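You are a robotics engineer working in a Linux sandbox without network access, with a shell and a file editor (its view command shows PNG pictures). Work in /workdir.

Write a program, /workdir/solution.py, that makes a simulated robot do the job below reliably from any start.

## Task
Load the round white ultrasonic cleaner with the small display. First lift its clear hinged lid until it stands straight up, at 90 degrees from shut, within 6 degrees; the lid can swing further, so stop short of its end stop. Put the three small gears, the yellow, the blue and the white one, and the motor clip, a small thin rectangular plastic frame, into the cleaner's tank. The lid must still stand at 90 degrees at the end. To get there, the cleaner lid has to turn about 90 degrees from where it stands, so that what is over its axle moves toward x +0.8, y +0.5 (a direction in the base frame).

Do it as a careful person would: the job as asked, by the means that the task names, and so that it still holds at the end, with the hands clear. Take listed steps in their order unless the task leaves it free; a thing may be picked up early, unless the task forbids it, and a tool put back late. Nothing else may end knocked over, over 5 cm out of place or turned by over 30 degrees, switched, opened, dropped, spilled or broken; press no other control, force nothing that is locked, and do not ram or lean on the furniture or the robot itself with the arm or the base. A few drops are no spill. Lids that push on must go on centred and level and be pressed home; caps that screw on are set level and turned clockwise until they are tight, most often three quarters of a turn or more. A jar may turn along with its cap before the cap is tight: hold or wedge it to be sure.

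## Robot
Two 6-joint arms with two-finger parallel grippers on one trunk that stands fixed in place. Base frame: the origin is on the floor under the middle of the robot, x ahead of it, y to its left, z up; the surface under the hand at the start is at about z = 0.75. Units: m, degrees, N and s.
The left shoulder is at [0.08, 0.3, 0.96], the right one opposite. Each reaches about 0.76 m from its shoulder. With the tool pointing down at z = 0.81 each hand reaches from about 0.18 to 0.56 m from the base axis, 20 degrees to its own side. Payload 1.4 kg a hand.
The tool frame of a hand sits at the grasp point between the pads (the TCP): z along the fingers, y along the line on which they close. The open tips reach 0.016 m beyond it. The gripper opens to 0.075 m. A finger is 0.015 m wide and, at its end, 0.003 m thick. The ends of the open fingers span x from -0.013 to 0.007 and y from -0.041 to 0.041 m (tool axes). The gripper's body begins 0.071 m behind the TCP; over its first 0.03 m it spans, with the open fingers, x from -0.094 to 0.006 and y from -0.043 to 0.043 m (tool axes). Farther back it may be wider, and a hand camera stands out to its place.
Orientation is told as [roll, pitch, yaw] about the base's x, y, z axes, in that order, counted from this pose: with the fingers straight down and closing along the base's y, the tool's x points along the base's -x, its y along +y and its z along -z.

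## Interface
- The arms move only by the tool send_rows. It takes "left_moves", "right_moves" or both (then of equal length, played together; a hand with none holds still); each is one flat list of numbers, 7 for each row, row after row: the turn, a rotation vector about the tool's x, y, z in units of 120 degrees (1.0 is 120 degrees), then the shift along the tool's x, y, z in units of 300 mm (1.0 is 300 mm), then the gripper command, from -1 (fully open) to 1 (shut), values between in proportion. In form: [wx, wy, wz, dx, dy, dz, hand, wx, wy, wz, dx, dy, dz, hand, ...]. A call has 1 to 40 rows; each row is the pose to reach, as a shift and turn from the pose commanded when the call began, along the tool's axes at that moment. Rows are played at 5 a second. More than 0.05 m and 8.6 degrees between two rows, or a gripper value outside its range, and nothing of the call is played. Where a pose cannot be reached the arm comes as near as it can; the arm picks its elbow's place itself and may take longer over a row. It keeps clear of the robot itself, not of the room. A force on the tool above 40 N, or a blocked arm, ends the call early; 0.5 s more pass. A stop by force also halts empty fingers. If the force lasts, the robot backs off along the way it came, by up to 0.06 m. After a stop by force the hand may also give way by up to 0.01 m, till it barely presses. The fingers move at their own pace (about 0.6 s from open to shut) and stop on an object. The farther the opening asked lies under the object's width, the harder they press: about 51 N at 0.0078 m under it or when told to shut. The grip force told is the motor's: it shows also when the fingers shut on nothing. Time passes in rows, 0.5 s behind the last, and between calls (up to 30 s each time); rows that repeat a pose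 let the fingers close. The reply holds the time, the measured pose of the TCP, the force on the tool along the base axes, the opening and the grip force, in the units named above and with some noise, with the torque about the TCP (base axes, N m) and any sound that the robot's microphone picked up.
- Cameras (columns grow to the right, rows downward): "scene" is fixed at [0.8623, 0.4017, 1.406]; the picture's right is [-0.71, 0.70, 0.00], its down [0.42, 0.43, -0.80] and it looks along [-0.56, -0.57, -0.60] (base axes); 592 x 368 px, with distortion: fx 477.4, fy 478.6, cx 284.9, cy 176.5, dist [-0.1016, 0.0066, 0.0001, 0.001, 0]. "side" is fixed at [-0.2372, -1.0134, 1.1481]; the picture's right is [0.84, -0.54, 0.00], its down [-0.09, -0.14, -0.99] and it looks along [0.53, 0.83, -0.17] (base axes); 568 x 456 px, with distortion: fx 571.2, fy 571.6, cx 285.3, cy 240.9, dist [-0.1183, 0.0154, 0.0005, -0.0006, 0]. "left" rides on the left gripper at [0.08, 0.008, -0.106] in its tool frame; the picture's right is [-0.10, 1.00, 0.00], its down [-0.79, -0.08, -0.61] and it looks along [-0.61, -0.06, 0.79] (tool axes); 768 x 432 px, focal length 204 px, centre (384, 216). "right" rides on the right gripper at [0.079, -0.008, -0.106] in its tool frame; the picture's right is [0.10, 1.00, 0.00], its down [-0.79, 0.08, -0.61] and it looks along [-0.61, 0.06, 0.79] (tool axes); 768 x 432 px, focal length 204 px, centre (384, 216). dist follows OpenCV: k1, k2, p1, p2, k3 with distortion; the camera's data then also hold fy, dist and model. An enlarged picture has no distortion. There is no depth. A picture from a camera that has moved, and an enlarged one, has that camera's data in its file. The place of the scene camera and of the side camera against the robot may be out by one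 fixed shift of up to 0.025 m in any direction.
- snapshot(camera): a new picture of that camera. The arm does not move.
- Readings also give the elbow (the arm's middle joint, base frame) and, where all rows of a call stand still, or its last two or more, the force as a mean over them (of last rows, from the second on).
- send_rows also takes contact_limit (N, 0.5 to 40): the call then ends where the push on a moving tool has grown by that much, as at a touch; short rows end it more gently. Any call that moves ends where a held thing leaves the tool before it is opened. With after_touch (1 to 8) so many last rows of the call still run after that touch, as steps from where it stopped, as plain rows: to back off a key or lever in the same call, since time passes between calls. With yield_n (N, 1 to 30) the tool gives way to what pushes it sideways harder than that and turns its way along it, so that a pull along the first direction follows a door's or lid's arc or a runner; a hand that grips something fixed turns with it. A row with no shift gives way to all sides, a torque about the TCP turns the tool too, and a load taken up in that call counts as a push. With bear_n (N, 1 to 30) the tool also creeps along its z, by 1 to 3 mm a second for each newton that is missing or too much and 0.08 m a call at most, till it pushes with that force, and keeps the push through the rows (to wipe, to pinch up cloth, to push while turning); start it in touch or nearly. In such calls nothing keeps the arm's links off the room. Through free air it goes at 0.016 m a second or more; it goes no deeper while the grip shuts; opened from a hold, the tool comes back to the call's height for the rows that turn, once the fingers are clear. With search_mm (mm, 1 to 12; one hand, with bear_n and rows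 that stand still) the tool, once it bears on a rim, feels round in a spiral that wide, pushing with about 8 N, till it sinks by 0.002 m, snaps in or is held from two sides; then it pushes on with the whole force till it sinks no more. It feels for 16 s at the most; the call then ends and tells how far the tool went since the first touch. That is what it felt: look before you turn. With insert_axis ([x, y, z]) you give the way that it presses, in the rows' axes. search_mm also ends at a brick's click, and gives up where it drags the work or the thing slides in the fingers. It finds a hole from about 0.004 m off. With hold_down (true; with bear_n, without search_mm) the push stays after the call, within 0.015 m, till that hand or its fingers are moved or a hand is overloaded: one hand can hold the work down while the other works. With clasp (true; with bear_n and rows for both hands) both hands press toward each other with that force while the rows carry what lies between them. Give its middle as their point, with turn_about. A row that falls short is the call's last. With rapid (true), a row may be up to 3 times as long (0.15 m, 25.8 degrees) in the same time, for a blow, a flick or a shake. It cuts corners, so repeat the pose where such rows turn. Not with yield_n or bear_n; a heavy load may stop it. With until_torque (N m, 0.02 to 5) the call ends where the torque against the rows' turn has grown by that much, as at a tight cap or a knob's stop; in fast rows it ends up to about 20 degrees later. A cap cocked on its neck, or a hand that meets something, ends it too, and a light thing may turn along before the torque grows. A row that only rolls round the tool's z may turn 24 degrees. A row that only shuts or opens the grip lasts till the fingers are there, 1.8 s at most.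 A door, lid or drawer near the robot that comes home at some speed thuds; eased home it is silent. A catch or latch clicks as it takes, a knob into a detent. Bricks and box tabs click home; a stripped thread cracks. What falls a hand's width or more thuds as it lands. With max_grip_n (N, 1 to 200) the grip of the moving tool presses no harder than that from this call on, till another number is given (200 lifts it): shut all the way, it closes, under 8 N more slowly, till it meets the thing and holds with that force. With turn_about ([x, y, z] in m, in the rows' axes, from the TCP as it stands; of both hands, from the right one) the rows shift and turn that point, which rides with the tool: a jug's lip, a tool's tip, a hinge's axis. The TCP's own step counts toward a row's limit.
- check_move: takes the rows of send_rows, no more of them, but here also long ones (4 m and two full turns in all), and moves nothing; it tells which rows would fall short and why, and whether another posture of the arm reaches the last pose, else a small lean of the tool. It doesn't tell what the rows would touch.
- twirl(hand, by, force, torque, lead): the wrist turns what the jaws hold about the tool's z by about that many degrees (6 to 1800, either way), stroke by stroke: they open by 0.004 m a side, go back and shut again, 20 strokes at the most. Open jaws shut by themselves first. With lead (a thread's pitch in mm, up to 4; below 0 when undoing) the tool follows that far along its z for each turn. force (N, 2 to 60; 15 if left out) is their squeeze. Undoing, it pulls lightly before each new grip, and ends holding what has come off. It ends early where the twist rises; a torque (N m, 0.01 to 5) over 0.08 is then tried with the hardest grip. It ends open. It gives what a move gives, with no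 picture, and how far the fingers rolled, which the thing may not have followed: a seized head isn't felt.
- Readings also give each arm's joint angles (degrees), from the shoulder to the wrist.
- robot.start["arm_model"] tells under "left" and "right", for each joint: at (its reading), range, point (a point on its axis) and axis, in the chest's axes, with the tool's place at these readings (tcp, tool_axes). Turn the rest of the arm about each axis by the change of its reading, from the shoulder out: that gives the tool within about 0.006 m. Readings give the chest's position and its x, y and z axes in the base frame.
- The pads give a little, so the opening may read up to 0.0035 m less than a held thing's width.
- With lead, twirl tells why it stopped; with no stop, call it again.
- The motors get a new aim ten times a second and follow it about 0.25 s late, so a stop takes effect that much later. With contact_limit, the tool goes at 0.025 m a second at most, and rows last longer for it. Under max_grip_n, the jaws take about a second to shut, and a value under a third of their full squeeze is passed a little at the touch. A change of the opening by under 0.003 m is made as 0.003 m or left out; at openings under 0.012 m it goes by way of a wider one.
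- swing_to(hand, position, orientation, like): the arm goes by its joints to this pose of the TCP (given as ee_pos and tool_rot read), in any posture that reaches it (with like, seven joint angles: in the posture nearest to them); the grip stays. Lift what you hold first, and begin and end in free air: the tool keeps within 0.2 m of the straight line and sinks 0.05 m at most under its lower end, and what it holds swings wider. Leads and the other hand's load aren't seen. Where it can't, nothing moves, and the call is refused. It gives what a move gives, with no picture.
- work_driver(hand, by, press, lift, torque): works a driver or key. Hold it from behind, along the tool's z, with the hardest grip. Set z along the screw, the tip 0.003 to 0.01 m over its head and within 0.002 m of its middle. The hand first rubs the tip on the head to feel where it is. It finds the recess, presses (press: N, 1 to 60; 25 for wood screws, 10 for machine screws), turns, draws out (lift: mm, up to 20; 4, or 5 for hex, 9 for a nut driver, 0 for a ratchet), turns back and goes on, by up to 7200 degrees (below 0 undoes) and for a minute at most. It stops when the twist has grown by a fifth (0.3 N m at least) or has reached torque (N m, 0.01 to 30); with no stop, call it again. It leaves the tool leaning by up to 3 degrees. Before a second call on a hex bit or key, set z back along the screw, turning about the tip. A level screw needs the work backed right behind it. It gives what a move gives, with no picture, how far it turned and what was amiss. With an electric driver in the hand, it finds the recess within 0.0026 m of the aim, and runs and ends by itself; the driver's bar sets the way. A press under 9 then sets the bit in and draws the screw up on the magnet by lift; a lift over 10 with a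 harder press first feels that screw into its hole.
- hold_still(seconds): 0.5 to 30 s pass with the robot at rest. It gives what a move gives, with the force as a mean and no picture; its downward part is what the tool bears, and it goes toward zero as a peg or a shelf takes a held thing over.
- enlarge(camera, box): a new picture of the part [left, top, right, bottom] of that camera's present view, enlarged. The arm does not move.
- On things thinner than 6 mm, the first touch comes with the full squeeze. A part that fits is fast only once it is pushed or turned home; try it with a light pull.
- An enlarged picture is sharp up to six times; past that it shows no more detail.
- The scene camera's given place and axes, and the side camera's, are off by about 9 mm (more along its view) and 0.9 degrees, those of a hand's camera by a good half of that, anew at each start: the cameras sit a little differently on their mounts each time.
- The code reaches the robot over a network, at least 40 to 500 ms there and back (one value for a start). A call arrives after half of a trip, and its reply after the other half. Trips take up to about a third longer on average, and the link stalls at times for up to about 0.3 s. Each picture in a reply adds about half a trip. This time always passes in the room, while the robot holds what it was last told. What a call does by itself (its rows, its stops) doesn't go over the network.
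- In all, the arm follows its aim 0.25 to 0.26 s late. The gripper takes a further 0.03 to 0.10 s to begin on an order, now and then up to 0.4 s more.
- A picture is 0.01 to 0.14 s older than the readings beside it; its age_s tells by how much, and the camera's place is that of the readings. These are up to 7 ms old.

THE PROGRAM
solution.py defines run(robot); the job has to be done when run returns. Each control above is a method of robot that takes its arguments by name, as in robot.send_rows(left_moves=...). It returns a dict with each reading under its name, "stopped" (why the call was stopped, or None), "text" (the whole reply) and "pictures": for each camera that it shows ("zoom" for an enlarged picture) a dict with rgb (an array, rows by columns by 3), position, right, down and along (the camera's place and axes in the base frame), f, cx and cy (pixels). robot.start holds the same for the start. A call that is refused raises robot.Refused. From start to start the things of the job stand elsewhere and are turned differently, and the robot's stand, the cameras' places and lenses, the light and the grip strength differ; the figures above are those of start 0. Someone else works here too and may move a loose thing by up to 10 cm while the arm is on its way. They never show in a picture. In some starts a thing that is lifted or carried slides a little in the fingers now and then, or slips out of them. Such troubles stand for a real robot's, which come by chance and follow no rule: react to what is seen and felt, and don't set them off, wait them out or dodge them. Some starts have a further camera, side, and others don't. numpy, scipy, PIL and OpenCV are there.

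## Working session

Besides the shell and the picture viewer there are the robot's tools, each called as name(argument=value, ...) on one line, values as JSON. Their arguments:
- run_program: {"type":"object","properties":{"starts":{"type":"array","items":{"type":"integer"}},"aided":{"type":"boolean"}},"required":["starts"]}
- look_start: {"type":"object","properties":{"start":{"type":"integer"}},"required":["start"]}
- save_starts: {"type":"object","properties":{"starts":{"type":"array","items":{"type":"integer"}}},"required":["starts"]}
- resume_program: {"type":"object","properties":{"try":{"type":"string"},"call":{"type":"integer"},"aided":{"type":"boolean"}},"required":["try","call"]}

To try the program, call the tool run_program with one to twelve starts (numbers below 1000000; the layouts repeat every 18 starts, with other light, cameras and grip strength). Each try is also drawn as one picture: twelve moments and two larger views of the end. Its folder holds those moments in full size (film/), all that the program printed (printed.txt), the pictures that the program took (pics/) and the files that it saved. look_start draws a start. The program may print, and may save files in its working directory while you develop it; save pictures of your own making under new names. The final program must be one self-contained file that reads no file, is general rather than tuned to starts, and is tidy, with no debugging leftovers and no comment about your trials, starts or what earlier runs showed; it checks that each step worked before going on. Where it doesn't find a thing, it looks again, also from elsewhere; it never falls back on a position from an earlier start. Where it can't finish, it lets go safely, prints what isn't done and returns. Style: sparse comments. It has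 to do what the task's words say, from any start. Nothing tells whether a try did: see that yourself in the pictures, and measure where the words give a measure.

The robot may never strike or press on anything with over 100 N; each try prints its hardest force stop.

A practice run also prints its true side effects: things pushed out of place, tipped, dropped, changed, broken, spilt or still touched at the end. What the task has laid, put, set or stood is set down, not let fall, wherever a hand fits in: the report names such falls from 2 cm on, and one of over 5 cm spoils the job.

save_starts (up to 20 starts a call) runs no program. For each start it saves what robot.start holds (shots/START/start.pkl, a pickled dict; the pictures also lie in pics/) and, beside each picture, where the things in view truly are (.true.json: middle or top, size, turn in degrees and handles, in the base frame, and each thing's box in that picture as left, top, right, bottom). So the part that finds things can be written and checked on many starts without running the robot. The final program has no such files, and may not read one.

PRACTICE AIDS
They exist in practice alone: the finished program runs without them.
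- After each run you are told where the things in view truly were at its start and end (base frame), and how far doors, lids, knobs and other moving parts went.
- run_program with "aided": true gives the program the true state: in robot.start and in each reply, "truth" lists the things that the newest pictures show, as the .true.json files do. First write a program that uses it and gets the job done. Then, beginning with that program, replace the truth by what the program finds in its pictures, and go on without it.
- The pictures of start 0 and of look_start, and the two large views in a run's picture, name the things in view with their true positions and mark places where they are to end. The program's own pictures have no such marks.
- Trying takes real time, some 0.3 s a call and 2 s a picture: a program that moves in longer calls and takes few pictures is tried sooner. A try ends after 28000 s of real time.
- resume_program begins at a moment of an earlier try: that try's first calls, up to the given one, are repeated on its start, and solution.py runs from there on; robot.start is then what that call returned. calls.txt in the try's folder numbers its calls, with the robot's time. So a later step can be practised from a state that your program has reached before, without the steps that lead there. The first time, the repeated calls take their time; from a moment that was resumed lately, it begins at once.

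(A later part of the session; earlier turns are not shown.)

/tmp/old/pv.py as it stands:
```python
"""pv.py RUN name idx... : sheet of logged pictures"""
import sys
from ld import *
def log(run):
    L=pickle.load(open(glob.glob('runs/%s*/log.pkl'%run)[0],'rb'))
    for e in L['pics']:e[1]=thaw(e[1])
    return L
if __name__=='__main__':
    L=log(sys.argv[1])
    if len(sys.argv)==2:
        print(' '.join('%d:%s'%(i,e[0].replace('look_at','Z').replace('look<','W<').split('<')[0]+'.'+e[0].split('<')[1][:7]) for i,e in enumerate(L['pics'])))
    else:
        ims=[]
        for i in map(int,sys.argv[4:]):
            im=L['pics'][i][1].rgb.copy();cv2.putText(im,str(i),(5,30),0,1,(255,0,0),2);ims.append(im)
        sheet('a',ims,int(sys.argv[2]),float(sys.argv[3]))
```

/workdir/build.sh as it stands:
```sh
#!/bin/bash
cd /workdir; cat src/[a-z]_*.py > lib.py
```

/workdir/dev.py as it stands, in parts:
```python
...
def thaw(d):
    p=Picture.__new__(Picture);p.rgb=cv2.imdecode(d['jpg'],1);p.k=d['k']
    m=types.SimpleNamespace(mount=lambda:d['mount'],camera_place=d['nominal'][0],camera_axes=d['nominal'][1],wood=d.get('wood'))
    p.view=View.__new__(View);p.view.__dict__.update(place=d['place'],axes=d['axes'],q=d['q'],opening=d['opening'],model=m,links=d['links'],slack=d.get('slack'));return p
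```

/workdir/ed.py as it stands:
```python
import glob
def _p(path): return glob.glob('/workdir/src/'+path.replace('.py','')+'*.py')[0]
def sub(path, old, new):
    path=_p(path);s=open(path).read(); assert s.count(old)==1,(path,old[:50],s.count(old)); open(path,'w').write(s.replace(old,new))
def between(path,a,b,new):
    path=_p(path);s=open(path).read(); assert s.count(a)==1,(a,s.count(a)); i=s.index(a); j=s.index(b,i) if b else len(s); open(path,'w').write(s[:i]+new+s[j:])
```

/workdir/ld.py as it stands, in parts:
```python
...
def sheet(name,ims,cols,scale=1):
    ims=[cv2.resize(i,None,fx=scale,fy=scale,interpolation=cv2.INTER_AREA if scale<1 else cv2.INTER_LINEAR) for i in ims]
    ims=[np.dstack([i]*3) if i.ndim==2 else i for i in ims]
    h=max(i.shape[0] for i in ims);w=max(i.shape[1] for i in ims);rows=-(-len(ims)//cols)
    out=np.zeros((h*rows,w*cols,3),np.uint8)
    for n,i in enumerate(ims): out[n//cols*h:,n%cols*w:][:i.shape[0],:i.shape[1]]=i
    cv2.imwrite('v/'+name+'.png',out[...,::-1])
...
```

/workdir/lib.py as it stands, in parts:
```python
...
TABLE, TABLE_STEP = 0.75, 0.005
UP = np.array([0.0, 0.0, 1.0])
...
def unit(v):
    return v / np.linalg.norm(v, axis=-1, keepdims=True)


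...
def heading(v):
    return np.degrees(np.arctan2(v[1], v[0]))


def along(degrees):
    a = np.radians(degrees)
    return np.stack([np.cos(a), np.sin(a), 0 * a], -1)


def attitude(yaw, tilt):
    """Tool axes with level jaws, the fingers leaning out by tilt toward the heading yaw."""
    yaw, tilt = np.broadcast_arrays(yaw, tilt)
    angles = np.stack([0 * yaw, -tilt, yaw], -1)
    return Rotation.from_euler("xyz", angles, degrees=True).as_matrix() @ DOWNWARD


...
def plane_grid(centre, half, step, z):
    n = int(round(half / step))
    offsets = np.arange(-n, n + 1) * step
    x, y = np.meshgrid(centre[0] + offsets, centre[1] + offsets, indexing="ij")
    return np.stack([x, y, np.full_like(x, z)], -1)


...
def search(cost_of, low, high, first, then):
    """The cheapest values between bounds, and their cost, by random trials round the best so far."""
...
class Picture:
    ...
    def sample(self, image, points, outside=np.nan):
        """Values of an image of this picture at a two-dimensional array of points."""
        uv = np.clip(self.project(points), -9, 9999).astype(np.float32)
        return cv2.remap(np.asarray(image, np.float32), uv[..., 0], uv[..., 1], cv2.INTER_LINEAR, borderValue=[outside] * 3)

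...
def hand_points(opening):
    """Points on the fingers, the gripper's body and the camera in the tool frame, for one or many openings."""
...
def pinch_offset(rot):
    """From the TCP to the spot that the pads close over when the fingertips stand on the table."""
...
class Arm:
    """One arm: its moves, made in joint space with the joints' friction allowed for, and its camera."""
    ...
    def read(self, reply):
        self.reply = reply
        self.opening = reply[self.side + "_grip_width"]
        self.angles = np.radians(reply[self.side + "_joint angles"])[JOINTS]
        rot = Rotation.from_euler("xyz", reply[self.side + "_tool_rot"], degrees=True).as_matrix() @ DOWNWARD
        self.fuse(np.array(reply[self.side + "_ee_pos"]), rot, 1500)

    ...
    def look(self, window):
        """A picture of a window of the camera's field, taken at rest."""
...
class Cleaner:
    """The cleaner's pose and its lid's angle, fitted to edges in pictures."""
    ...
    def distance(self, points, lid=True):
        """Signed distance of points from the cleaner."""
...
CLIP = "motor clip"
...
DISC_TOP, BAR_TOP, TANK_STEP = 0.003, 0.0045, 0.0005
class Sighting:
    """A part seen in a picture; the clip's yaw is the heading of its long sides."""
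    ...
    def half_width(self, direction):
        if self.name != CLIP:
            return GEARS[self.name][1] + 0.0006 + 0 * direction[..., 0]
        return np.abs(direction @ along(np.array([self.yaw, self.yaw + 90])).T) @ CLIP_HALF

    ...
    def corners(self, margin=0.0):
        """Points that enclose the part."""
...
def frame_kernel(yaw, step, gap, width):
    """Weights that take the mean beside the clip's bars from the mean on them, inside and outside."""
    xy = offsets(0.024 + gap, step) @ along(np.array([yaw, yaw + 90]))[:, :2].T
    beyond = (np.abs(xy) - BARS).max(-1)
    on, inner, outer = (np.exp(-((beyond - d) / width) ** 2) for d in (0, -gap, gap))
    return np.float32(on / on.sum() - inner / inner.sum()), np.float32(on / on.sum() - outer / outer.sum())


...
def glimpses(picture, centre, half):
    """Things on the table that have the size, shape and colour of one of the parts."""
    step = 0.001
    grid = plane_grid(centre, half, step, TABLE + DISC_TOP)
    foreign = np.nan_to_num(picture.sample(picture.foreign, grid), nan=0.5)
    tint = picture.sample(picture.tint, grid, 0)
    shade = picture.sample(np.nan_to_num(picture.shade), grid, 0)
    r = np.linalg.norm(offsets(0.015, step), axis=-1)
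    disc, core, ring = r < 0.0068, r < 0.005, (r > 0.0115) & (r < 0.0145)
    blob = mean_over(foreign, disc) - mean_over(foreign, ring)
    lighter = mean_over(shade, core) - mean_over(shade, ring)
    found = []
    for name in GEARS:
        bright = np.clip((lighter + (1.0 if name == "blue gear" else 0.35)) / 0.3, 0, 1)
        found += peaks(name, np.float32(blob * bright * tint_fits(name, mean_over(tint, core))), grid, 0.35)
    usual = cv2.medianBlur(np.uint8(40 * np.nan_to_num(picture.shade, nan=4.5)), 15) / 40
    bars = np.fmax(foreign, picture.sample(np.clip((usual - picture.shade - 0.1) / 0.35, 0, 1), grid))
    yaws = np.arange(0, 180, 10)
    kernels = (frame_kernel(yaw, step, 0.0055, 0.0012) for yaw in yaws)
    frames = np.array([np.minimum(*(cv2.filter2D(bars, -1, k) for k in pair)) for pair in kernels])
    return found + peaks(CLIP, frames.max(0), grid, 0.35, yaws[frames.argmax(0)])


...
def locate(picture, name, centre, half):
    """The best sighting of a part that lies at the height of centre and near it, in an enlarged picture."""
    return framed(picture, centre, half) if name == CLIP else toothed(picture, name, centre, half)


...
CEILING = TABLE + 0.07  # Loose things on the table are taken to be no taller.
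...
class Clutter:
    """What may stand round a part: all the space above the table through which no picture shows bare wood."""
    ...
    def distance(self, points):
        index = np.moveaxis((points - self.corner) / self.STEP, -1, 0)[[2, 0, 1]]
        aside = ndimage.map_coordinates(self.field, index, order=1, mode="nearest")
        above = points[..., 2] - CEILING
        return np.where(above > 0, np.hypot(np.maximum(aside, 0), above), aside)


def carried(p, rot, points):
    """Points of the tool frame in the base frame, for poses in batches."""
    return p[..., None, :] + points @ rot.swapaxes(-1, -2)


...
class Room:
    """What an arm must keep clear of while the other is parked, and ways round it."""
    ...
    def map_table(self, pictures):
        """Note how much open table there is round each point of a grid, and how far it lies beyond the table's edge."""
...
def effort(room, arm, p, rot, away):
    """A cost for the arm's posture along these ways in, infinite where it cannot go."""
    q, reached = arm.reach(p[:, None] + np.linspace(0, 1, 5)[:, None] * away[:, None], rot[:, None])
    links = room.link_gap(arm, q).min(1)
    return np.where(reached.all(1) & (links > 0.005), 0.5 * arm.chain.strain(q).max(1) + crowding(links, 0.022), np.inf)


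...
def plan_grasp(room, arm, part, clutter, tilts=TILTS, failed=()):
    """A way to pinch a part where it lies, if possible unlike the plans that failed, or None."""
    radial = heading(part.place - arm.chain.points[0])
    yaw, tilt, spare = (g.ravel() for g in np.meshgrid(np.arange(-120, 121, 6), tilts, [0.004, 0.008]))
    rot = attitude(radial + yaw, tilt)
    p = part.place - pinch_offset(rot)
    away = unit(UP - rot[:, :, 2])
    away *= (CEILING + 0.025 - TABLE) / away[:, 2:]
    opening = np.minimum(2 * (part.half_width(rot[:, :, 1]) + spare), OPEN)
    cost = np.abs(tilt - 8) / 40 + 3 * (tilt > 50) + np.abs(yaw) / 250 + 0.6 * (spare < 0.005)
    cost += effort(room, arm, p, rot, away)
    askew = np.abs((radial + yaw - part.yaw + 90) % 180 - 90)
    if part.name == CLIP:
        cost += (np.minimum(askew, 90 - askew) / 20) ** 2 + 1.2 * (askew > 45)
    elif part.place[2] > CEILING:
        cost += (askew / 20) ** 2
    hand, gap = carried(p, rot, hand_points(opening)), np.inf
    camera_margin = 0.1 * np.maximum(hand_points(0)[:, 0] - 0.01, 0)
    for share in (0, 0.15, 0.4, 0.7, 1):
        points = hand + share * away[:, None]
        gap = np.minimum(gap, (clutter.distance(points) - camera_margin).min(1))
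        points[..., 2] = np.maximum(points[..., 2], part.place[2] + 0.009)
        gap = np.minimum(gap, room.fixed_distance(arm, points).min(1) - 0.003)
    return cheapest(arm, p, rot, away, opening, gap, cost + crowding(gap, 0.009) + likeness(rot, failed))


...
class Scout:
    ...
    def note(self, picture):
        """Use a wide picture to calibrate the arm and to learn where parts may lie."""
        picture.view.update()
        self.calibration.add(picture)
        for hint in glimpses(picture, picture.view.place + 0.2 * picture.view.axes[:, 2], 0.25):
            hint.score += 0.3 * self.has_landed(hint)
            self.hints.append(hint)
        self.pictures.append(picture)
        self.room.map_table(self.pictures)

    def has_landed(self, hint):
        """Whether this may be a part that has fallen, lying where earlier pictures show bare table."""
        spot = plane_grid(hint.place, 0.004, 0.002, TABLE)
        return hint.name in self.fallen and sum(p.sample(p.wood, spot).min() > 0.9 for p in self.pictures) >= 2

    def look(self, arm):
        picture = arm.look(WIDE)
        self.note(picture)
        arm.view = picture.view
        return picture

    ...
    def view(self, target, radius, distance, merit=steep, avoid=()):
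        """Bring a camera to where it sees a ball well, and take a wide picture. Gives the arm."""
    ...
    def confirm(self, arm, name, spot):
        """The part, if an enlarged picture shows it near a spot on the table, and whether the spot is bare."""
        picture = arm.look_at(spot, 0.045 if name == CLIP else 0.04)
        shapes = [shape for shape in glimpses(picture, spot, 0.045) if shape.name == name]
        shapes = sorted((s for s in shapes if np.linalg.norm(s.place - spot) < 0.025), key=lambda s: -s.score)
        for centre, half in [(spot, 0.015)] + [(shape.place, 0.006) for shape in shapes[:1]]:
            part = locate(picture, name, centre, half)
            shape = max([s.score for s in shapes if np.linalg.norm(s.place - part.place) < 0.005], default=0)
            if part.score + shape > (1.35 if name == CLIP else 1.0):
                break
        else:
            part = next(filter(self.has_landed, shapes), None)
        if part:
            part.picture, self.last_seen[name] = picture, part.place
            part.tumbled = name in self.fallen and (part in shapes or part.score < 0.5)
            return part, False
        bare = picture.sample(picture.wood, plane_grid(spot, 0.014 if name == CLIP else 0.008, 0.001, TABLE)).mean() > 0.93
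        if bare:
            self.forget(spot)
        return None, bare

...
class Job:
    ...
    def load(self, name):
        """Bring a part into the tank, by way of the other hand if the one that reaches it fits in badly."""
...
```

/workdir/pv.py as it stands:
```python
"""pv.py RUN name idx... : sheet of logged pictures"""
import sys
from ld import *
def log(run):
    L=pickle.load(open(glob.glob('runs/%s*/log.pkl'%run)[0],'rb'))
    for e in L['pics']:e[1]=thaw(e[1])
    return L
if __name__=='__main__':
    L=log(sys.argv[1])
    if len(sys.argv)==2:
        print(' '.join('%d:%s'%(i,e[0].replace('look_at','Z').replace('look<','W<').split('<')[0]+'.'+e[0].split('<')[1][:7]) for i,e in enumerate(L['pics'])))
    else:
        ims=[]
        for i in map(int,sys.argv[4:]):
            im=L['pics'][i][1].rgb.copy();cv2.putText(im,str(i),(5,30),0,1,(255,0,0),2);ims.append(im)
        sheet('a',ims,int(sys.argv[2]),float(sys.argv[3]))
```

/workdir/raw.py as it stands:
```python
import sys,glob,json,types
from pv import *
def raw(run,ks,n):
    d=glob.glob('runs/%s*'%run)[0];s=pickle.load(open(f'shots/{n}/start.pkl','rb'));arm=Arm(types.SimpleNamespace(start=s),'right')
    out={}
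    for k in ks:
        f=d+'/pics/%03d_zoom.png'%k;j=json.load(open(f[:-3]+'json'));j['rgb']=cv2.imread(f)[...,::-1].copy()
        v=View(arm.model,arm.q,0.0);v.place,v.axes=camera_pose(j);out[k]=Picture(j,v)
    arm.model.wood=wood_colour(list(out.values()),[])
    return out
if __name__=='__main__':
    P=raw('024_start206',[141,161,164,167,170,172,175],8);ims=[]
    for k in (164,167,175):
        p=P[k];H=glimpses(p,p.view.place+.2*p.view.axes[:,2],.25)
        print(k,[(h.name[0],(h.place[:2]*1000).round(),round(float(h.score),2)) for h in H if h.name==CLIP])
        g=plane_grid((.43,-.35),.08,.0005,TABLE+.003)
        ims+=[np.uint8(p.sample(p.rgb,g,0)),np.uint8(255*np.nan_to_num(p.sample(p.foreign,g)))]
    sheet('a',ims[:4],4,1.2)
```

View /workdir/v/a.png

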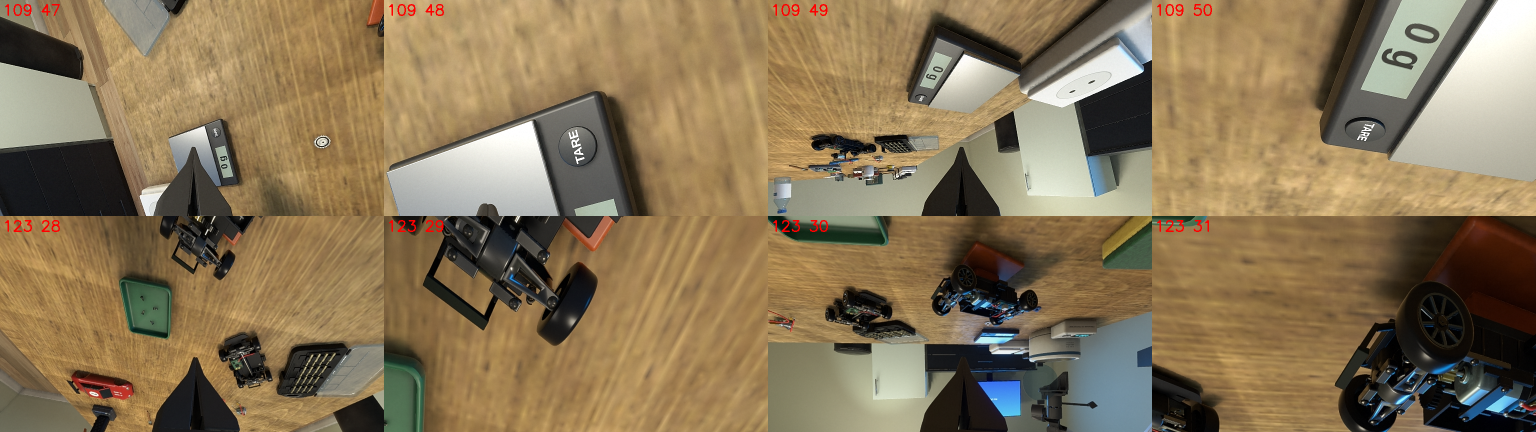

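```bash
cd /workdir && cp -r src src_024 && python3 - <<'E'
from ed import *
between('i_job','    def has_landed(self, hint):','    def look(self, arm):','''    def open_share(self, place, eye, above=0.002):
        """How much of a line of sight to the table, from a height up, some picture shows to be free air."""
        starts = place + 0.004 * along(np.arange(0, 360, 90))
        lines = starts[:, None] + np.arange(above, CEILING - TABLE, 0.004)[:, None] * (eye - place) / (eye - place)[2]
        return np.any([picture.sample(picture.wood, lines) > 0.9 for picture in self.pictures], 0).mean()

    def has_landed(self, hint, eye):
        """Whether this may be a part that has fallen: nothing used to be there, or in front of it."""
        return hint.name in self.fallen and self.open_share(hint.place, eye) == 1

''')
sub('i_job','0.3 * self.has_landed(hint)','0.3 * self.has_landed(hint, picture.view.place)')
sub('i_job','part = next(filter(self.has_landed, shapes), None)','part = next((shape for shape in shapes if self.has_landed(shape, picture.view.place)), None)')
sub('i_job','''        if part:
            part.picture, self.last_seen[name] = picture, part.place
''','''        if part:
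            part.picture = picture
''')
sub('i_job','''                    if part:
                        return part
''','''                    if part and self.open_share(part.place, eye, 0.002 if name == CLIP else 0.012) > 0.92:
                        self.last_seen[name] = part.place
                        return part
''')
E
./build.sh; cat > t53.py <<'E'
"""grasps for a synthetic sighting: t53.py RUN name dx dy yaw (from the part's first place)"""
import sys,types,time,re
from pv import *
np.set_printoptions(precision=0,suppress=True,linewidth=220)
def setup(run,upto=50):
    d=glob.glob('runs/%s*'%run)[0];n=int(d.split('start')[1])%18
    L=pickle.load(open(d+'/log.pkl','rb'));T=open(d+'/trace.txt').read()
    s=pickle.load(open(f'shots/{n}/start.pkl','rb'));rb=types.SimpleNamespace(start=s)
    arms=[Arm(rb,'right'),Arm(rb,'left')]
    for a,e in zip(arms,L['errors']):a.model.errors=e
    room=Room(arms);c=Cleaner((0,0),90.);c.pose=L['cleaner'][0];room.cleaner=c
    P=[thaw(e[1]) for e in L['pics'][:upto] if not e[0].startswith('look_at')];room.map_table(P)
    return L,T,arms,room,P
if __name__=='__main__':
    L,T,arms,room,P=setup(sys.argv[1]);name=sys.argv[2]
    m=re.search(r'locate#(\d+) '+name+r' ([\d.]+) \[\s*(-?[\d.]+)\s+(-?[\d.]+)\s*\].*\n\s+plan_grasp',T)
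    p0=locate(thaw(L['pics'][int(m[1])][1]),name,np.array([float(m[3]),float(m[4]),750])/1000,.004);print(p0.place*1000,p0.yaw)
    part=Sighting(name,p0.place+[float(sys.argv[3]),float(sys.argv[4]),0],1,p0.yaw+float(sys.argv[5]));cl=Clutter(part,P,[],room);arm=arms[0]
    radial=heading(part.place-arm.chain.points[0]);Y=np.arange(-108,109,12);print('     ',' '.join('%7d'%y for y in Y+radial),'yaw',part.yaw)
    for t in range(0,56,5):
        rot=attitude(radial+Y,t);p=part.place-pinch_offset(rot);away=unit(UP-rot[:,:,2]);away*=.095/away[:,2:]
        op=2*(part.half_width(rot[:,:,1])+.004);H=carried(p,rot,hand_points(op));cam=hand_points(0)[:,0]>.03
        g=np.min([cl.distance(H+sh*away[:,None]) for sh in(0,.15,.4,.7,1)],0)*1e3;e=effort(room,arm,p,rot,away)
        print('t%3d '%t,' '.join('%3d/%3d'%(a[~cam].min(),a[cam].min()) if np.isfinite(x) else '      .' for a,x in zip(g,e)))
    pl=plan_grasp(room,arm,part,cl);print(pl and (pl.gap*1000,pl.opening*1000,heading(np.cross(pl.rot[:,1],UP)),pl.tilt))
    h=(cl.field<0).sum(0)*2.5;im=np.dstack([cv2.resize(np.uint8(255-h*3.5),None,fx=4,fy=4,interpolation=0)]*3)
    cv2.polylines(im,[cv2.convexHull(np.int32((part.corners()-cl.corner)[:,1::-1]/cl.STEP*4+2))],True,(255,0,0))
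    sheet('a',[im[::-1,::-1]],1,1)
E
python3 t53.py 022_start134 'motor clip' 0.051 -0.141 72
```

```text
[ 405. -225.  750.] 0
         -117    -105     -93     -81     -69     -57     -45     -33     -21      -9       2      14      26      38      50      62      74      86      98 yaw 72.0
t  0   -3/ 51  -5/ 53 -11/ 56 -11/ 57 -14/ 60 -17/ 55 -18/ 52 -20/ 52 -19/ 52 -22/ 53 -18/ 59 -16/ 68 -12/ 78 -15/ 74 -17/ 75 -20/ 75 -19/ 74 -20/ 64 -17/ 55
t  5   -3/ 44  -5/ 47 -11/ 53 -11/ 54 -14/ 57 -16/ 47 -17/ 44 -18/ 44 -17/ 44 -21/ 45 -18/ 53 -13/ 63  -8/ 73 -13/ 63 -14/ 63 -17/ 63 -18/ 63 -19/ 61 -16/ 49
t 10   -4/ 39  -6/ 43 -11/ 49 -12/ 51 -14/ 54 -16/ 41 -16/ 36 -16/ 36 -16/ 36 -18/ 37 -15/ 48 -11/ 61  -6/ 65 -10/ 52 -12/ 50 -14/ 50 -15/ 52 -17/ 58 -15/ 43
t 15   -6/ 36  -8/ 41 -12/ 47 -14/ 49 -15/ 52 -15/ 37 -14/ 29 -14/ 28 -14/ 27 -16/ 32 -11/ 45  -7/ 59  -5/ 59  -7/ 42 -10/ 38 -12/ 38 -12/ 42 -14/ 55 -14/ 37
t 20   -9/ 35  -9/ 41 -13/ 45 -15/ 47 -15/ 51 -15/ 35 -13/ 22 -12/ 19 -12/ 18 -12/ 27  -7/ 44  -4/ 54  -3/ 54  -3/ 33  -7/ 27  -9/ 27 -10/ 33 -12/ 53 -13/ 33
t 25        . -12/ 38 -15/ 43 -17/ 46 -16/ 50 -15/ 36 -12/ 20 -11/ 16 -10/ 14  -9/ 26  -4/ 42  -4/ 43  -3/ 45   0/ 28  -4/ 14  -6/ 14  -9/ 25 -10/ 47       .
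t 30        . -14/ 36 -17/ 42 -18/ 46 -16/ 51 -14/ 31 -11/ 17  -9/ 10  -8/  7  -6/ 22  -1/ 33  -3/ 36   0/ 37   1/ 24  -2/  7  -5/  7  -8/ 21  -9/ 39       .
t 35        . -17/ 35 -19/ 42 -20/ 49 -16/ 52 -14/ 27 -11/ 12  -9/  4  -6/  3  -4/ 16  -1/ 24  -1/ 28   4/ 28   1/ 23  -2/  6  -5/  6  -7/ 19 -10/ 31       .
t 40        .       . -20/ 44 -20/ 46 -17/ 51 -13/ 23 -11/  3  -9/ -2  -6/  1  -4/ 10  -1/ 15   1/ 19   7/ 19   1/ 20  -1/  3  -4/  3  -6/ 12       .       .
t 45        .       . -22/ 37 -19/ 37 -17/ 42 -12/ 22 -11/ -3  -9/ -8  -6/ -5  -4/  5   0/  7   4/ 12   8/ 12   2/ 13  -1/  0  -4/  0  -5/  4       .       .
t 50        .       . -22/ 25 -20/ 26 -18/ 32 -12/ 22 -11/ -4  -9/-11  -6/ -9  -4/  3   0/  3   5/  8   8/  8   2/  8  -1/ -3  -4/ -3  -5/  0       .       .
t 55        .       .       . -20/ 21 -17/ 25 -11/ 22 -11/ -4  -9/-11  -6/-10  -3/-10   0/-11   5/ -6   8/ -5   2/ -4  -1/ -6  -4/-16       .       .       .
(np.float64(4.236833440557362), np.float64(66.76792706614718), np.float64(32.51657869245276), np.float64(35.00000000000001))
```

View /workdir/v/a.png

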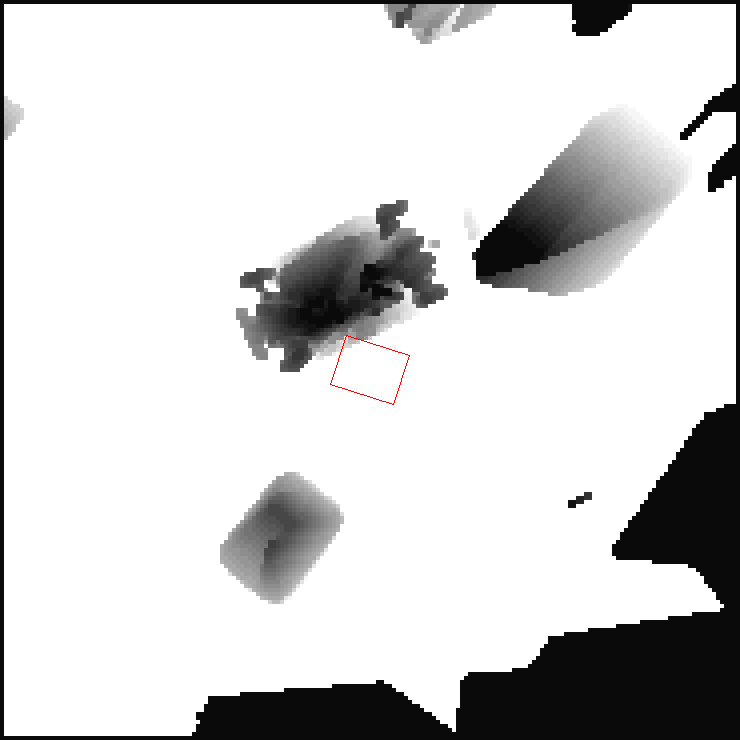

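```bash
cd /workdir && python3 - <<'E'
from raw import *
P=raw('024_start206',[141,161,164,167,170,172,175],8);ims=[]
step=.001
for k,c in ((141,(.374,-.235)),(164,(.44,-.395)),(167,(.44,-.395))):
    picture=P[k];grid=plane_grid(c,.05,step,TABLE+DISC_TOP)
    foreign = np.nan_to_num(picture.sample(picture.foreign, grid), nan=0.5)
    usual = cv2.medianBlur(np.uint8(40 * np.nan_to_num(picture.shade, nan=4.5)), 15) / 40
    bars = np.fmax(foreign, picture.sample(np.clip((usual - picture.shade - 0.1) / 0.35, 0, 1), grid))
    yaws=np.arange(0,180,10);fr=np.array([[cv2.filter2D(bars,-1,k) for k in frame_kernel(y,step,.0055,.0012)] for y in yaws])
    s=fr.min(1);i=np.unravel_index(s.argmax(),s.shape);print(k,yaws[i[0]],fr[i[0],:,i[1],i[2]])
    ker=np.zeros_like(bars);kk=frame_kernel(yaws[i[0]],step,.0055,.0012)[0];h=len(kk)//2
    ker=np.pad(ker,h);ker[i[1]:i[1]+len(kk),i[2]:i[2]+len(kk)]=np.maximum(kk,0)/kk.max();ker=ker[h:-h,h:-h]
    ims+=[np.uint8(picture.sample(picture.rgb,grid,0)),np.uint8(255*np.dstack([bars,bars,ker]))]
    print(locate(picture,CLIP,np.r_[c,TABLE],.015).__dict__)
sheet('a',ims,6,2.6)
E
```

```text
141 0 [0.6 0.6]
{'name': 'motor clip', 'place': array([ 0.4, -0.2,  0.8]), 'score': np.float64(1.2771577537059784), 'yaw': np.int64(0), 'picture': None, 'tumbled': False}
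164 80 [0.5 0.2]
{'name': 'motor clip', 'place': array([ 0.4, -0.4,  0.8]), 'score': np.float64(0.889974519610405), 'yaw': np.int64(76), 'picture': None, 'tumbled': False}
167 80 [0.5 0.3]
{'name': 'motor clip', 'place': array([ 0.4, -0.4,  0.8]), 'score': np.float64(0.6587610989809036), 'yaw': np.int64(76), 'picture': None, 'tumbled': False}
```

View /workdir/v/a.png

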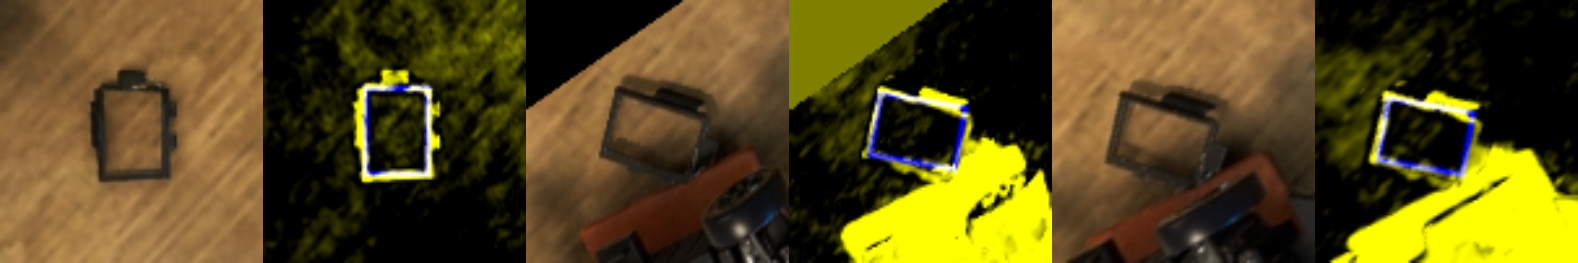

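```bash
cd /workdir && python3 - <<'E'
from ed import *
sub('f_parts','''    yaws = np.arange(0, 180, 10)
    kernels = (frame''','''    bars = np.maximum(bars - cv2.dilate(cv2.morphologyEx(foreign, cv2.MORPH_OPEN, np.uint8(disc)), np.ones((5, 5))), 0)
    yaws = np.arange(0, 180, 10)
    kernels = (frame''')
sub('f_parts','grid, 0.35, yaws[frames','grid, 0.3, yaws[frames')
sub('h_plans','''    yaw, tilt, spare = (g.ravel() for g in np.meshgrid(np.arange(-120, 121, 6), tilts, [0.004, 0.008]))
    rot = attitude(radial + yaw, tilt)
    p = part.place - pinch_offset(rot)
''','''    choices = np.meshgrid(np.arange(-120, 121, 6), tilts, [0.004, 0.008], [0, 0.007] if part.name == CLIP else 0)
    yaw, tilt, spare, short = (g.ravel() for g in choices)
    rot = attitude(radial + yaw, tilt)
    p = part.place - pinch_offset(rot) - short[:, None] * along(radial + yaw)
''')
sub('h_plans','+ 0.6 * (spare < 0.005)\n','+ 0.6 * (spare < 0.005) + (short > 0)\n')
E
./build.sh; grep -n "def along" -A4 lib.py; grep -n "def attitude" -A6 lib.py; python3 t53.py 022_start134 'motor clip' 0.051 -0.141 76 | tail -1; python3 raw.py; (python3 t49.py 0 > /tmp/o0 2>&1 &  python3 t49.py 1 > /tmp/o1 2>&1; wait); cut -d'|' -f4 /tmp/o0 /tmp/o1
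```

```text
47:def along(degrees):
48-    a = np.radians(degrees)
49-    return np.stack([np.cos(a), np.sin(a), 0 * a], -1)
50-
51-
52:def attitude(yaw, tilt):
53-    """Tool axes with level jaws, the fingers leaning out by tilt toward the heading yaw."""
54-    yaw, tilt = np.broadcast_arrays(yaw, tilt)
55-    angles = np.stack([0 * yaw, -tilt, yaw], -1)
56-    return Rotation.from_euler("xyz", angles, degrees=True).as_matrix() @ DOWNWARD
57-
58-
(np.float64(7.1911111572671444), np.float64(66.34274815044448), np.float64(38.51657869245276), np.float64(35.0))
164 [('m', array([ 439., -396.]), 0.35)]
167 []
175 [('m', array([ 804., -333.]), 0.39), ('m', array([ 827., -342.]), 0.38)]
 m t10 g31 off0 (24 t10)
 m t10 g24 off0 (24 t10)
 m t10 g29 off0 (29 t10)
 m t10 g33 off0 (33 t10)
 m t10 g14 off0 (14 t10)
 m t15 g13 off0 (13 t15)
 m t10 g32 off0 (32 t10)
 m t10 g37 off0 (37 t10)
 m t45 g5 off0 (-9 t50)
 m t10 g8 off0 (8 t10)
 m t10 g8 off0 (8 t10)
 m t10 g20 off0 (20 t10)
 m t45 g9 off0 (9 t45)
 m t-0 g10 off0 (10 t-0)
 m t10 g35 off0 (35 t10)
 m t10 g9 off0 (9 t10)
```

```bash
cd /workdir && ls && wc -l src/*.py lib.py solution.py && ls runs | tail -20
```

```text
__pycache__
an1.py
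an10.py
an11.py
an12.py
an13.py
an14.py
an15.py
an16.py
an17.py
an18.py
an19.py
an2.py
an20.py
an21.py
an22.py
an23.py
an24.py
an3.py
an4.py
an5.py
an6.py
an7.py
an8.py
an9.py
base.py
build.sh
cal005.pkl
dev.py
ed.py
ev.py
ex1.py
ex2.py
ex3.py
ex4.py
ex5.py
ex6.py
ex7.py
ex8.py
ex9.py
ld.py
lib.py
log.pkl
memlog.sh
mk.sh
mock.py
mock2.py
mont.py
pics
pv.py
pz.py
quad.pkl
raw.py
runs
shots
solution.py
src
src_013
src_014
src_017
src_019
src_020
src_021
src_023
src_024
start0
summ.py
t1.py
t10.py
t11.py
t12.py
t13.py
t14.py
t15.py
t16.py
t17.py
t18.py
t19.py
t2.py
t20.py
t21.py
t3.py
t30.py
t31.py
t32.py
t33.py
t34.py
t35.py
t36.py
t37.py
t38.py
t39.py
t4.py
t40.py
t41.py
t42.py
t43.py
t44.py
t45.py
t46.py
t47.py
t48.py
t49.py
t5.py
t50.py
t51.py
t52.py
t53.py
t6.py
t7.py
t8.py
t9.py
tr.sh
trace.txt
tracer.py
v
x_basin.py
   159 src/a_geom.py
   310 src/b_calib.py
    49 src/c_hand.py
   173 src/d_arm.py
   180 src/e_cleaner.py
   148 src/f_parts.py
   177 src/g_room.py
   197 src/h_plans.py
   498 src/i_job.py
  1891 lib.py
  1883 solution.py
  5665 total
022_start138
022_start139
022_start142
022_start143
023_start145
023_start147
023_start148
023_start149
023_start151
023_start154
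023_start156
023_start158
024_start200
024_start201
024_start202
024_start203
024_start204
024_start205
024_start206
024_start207
```

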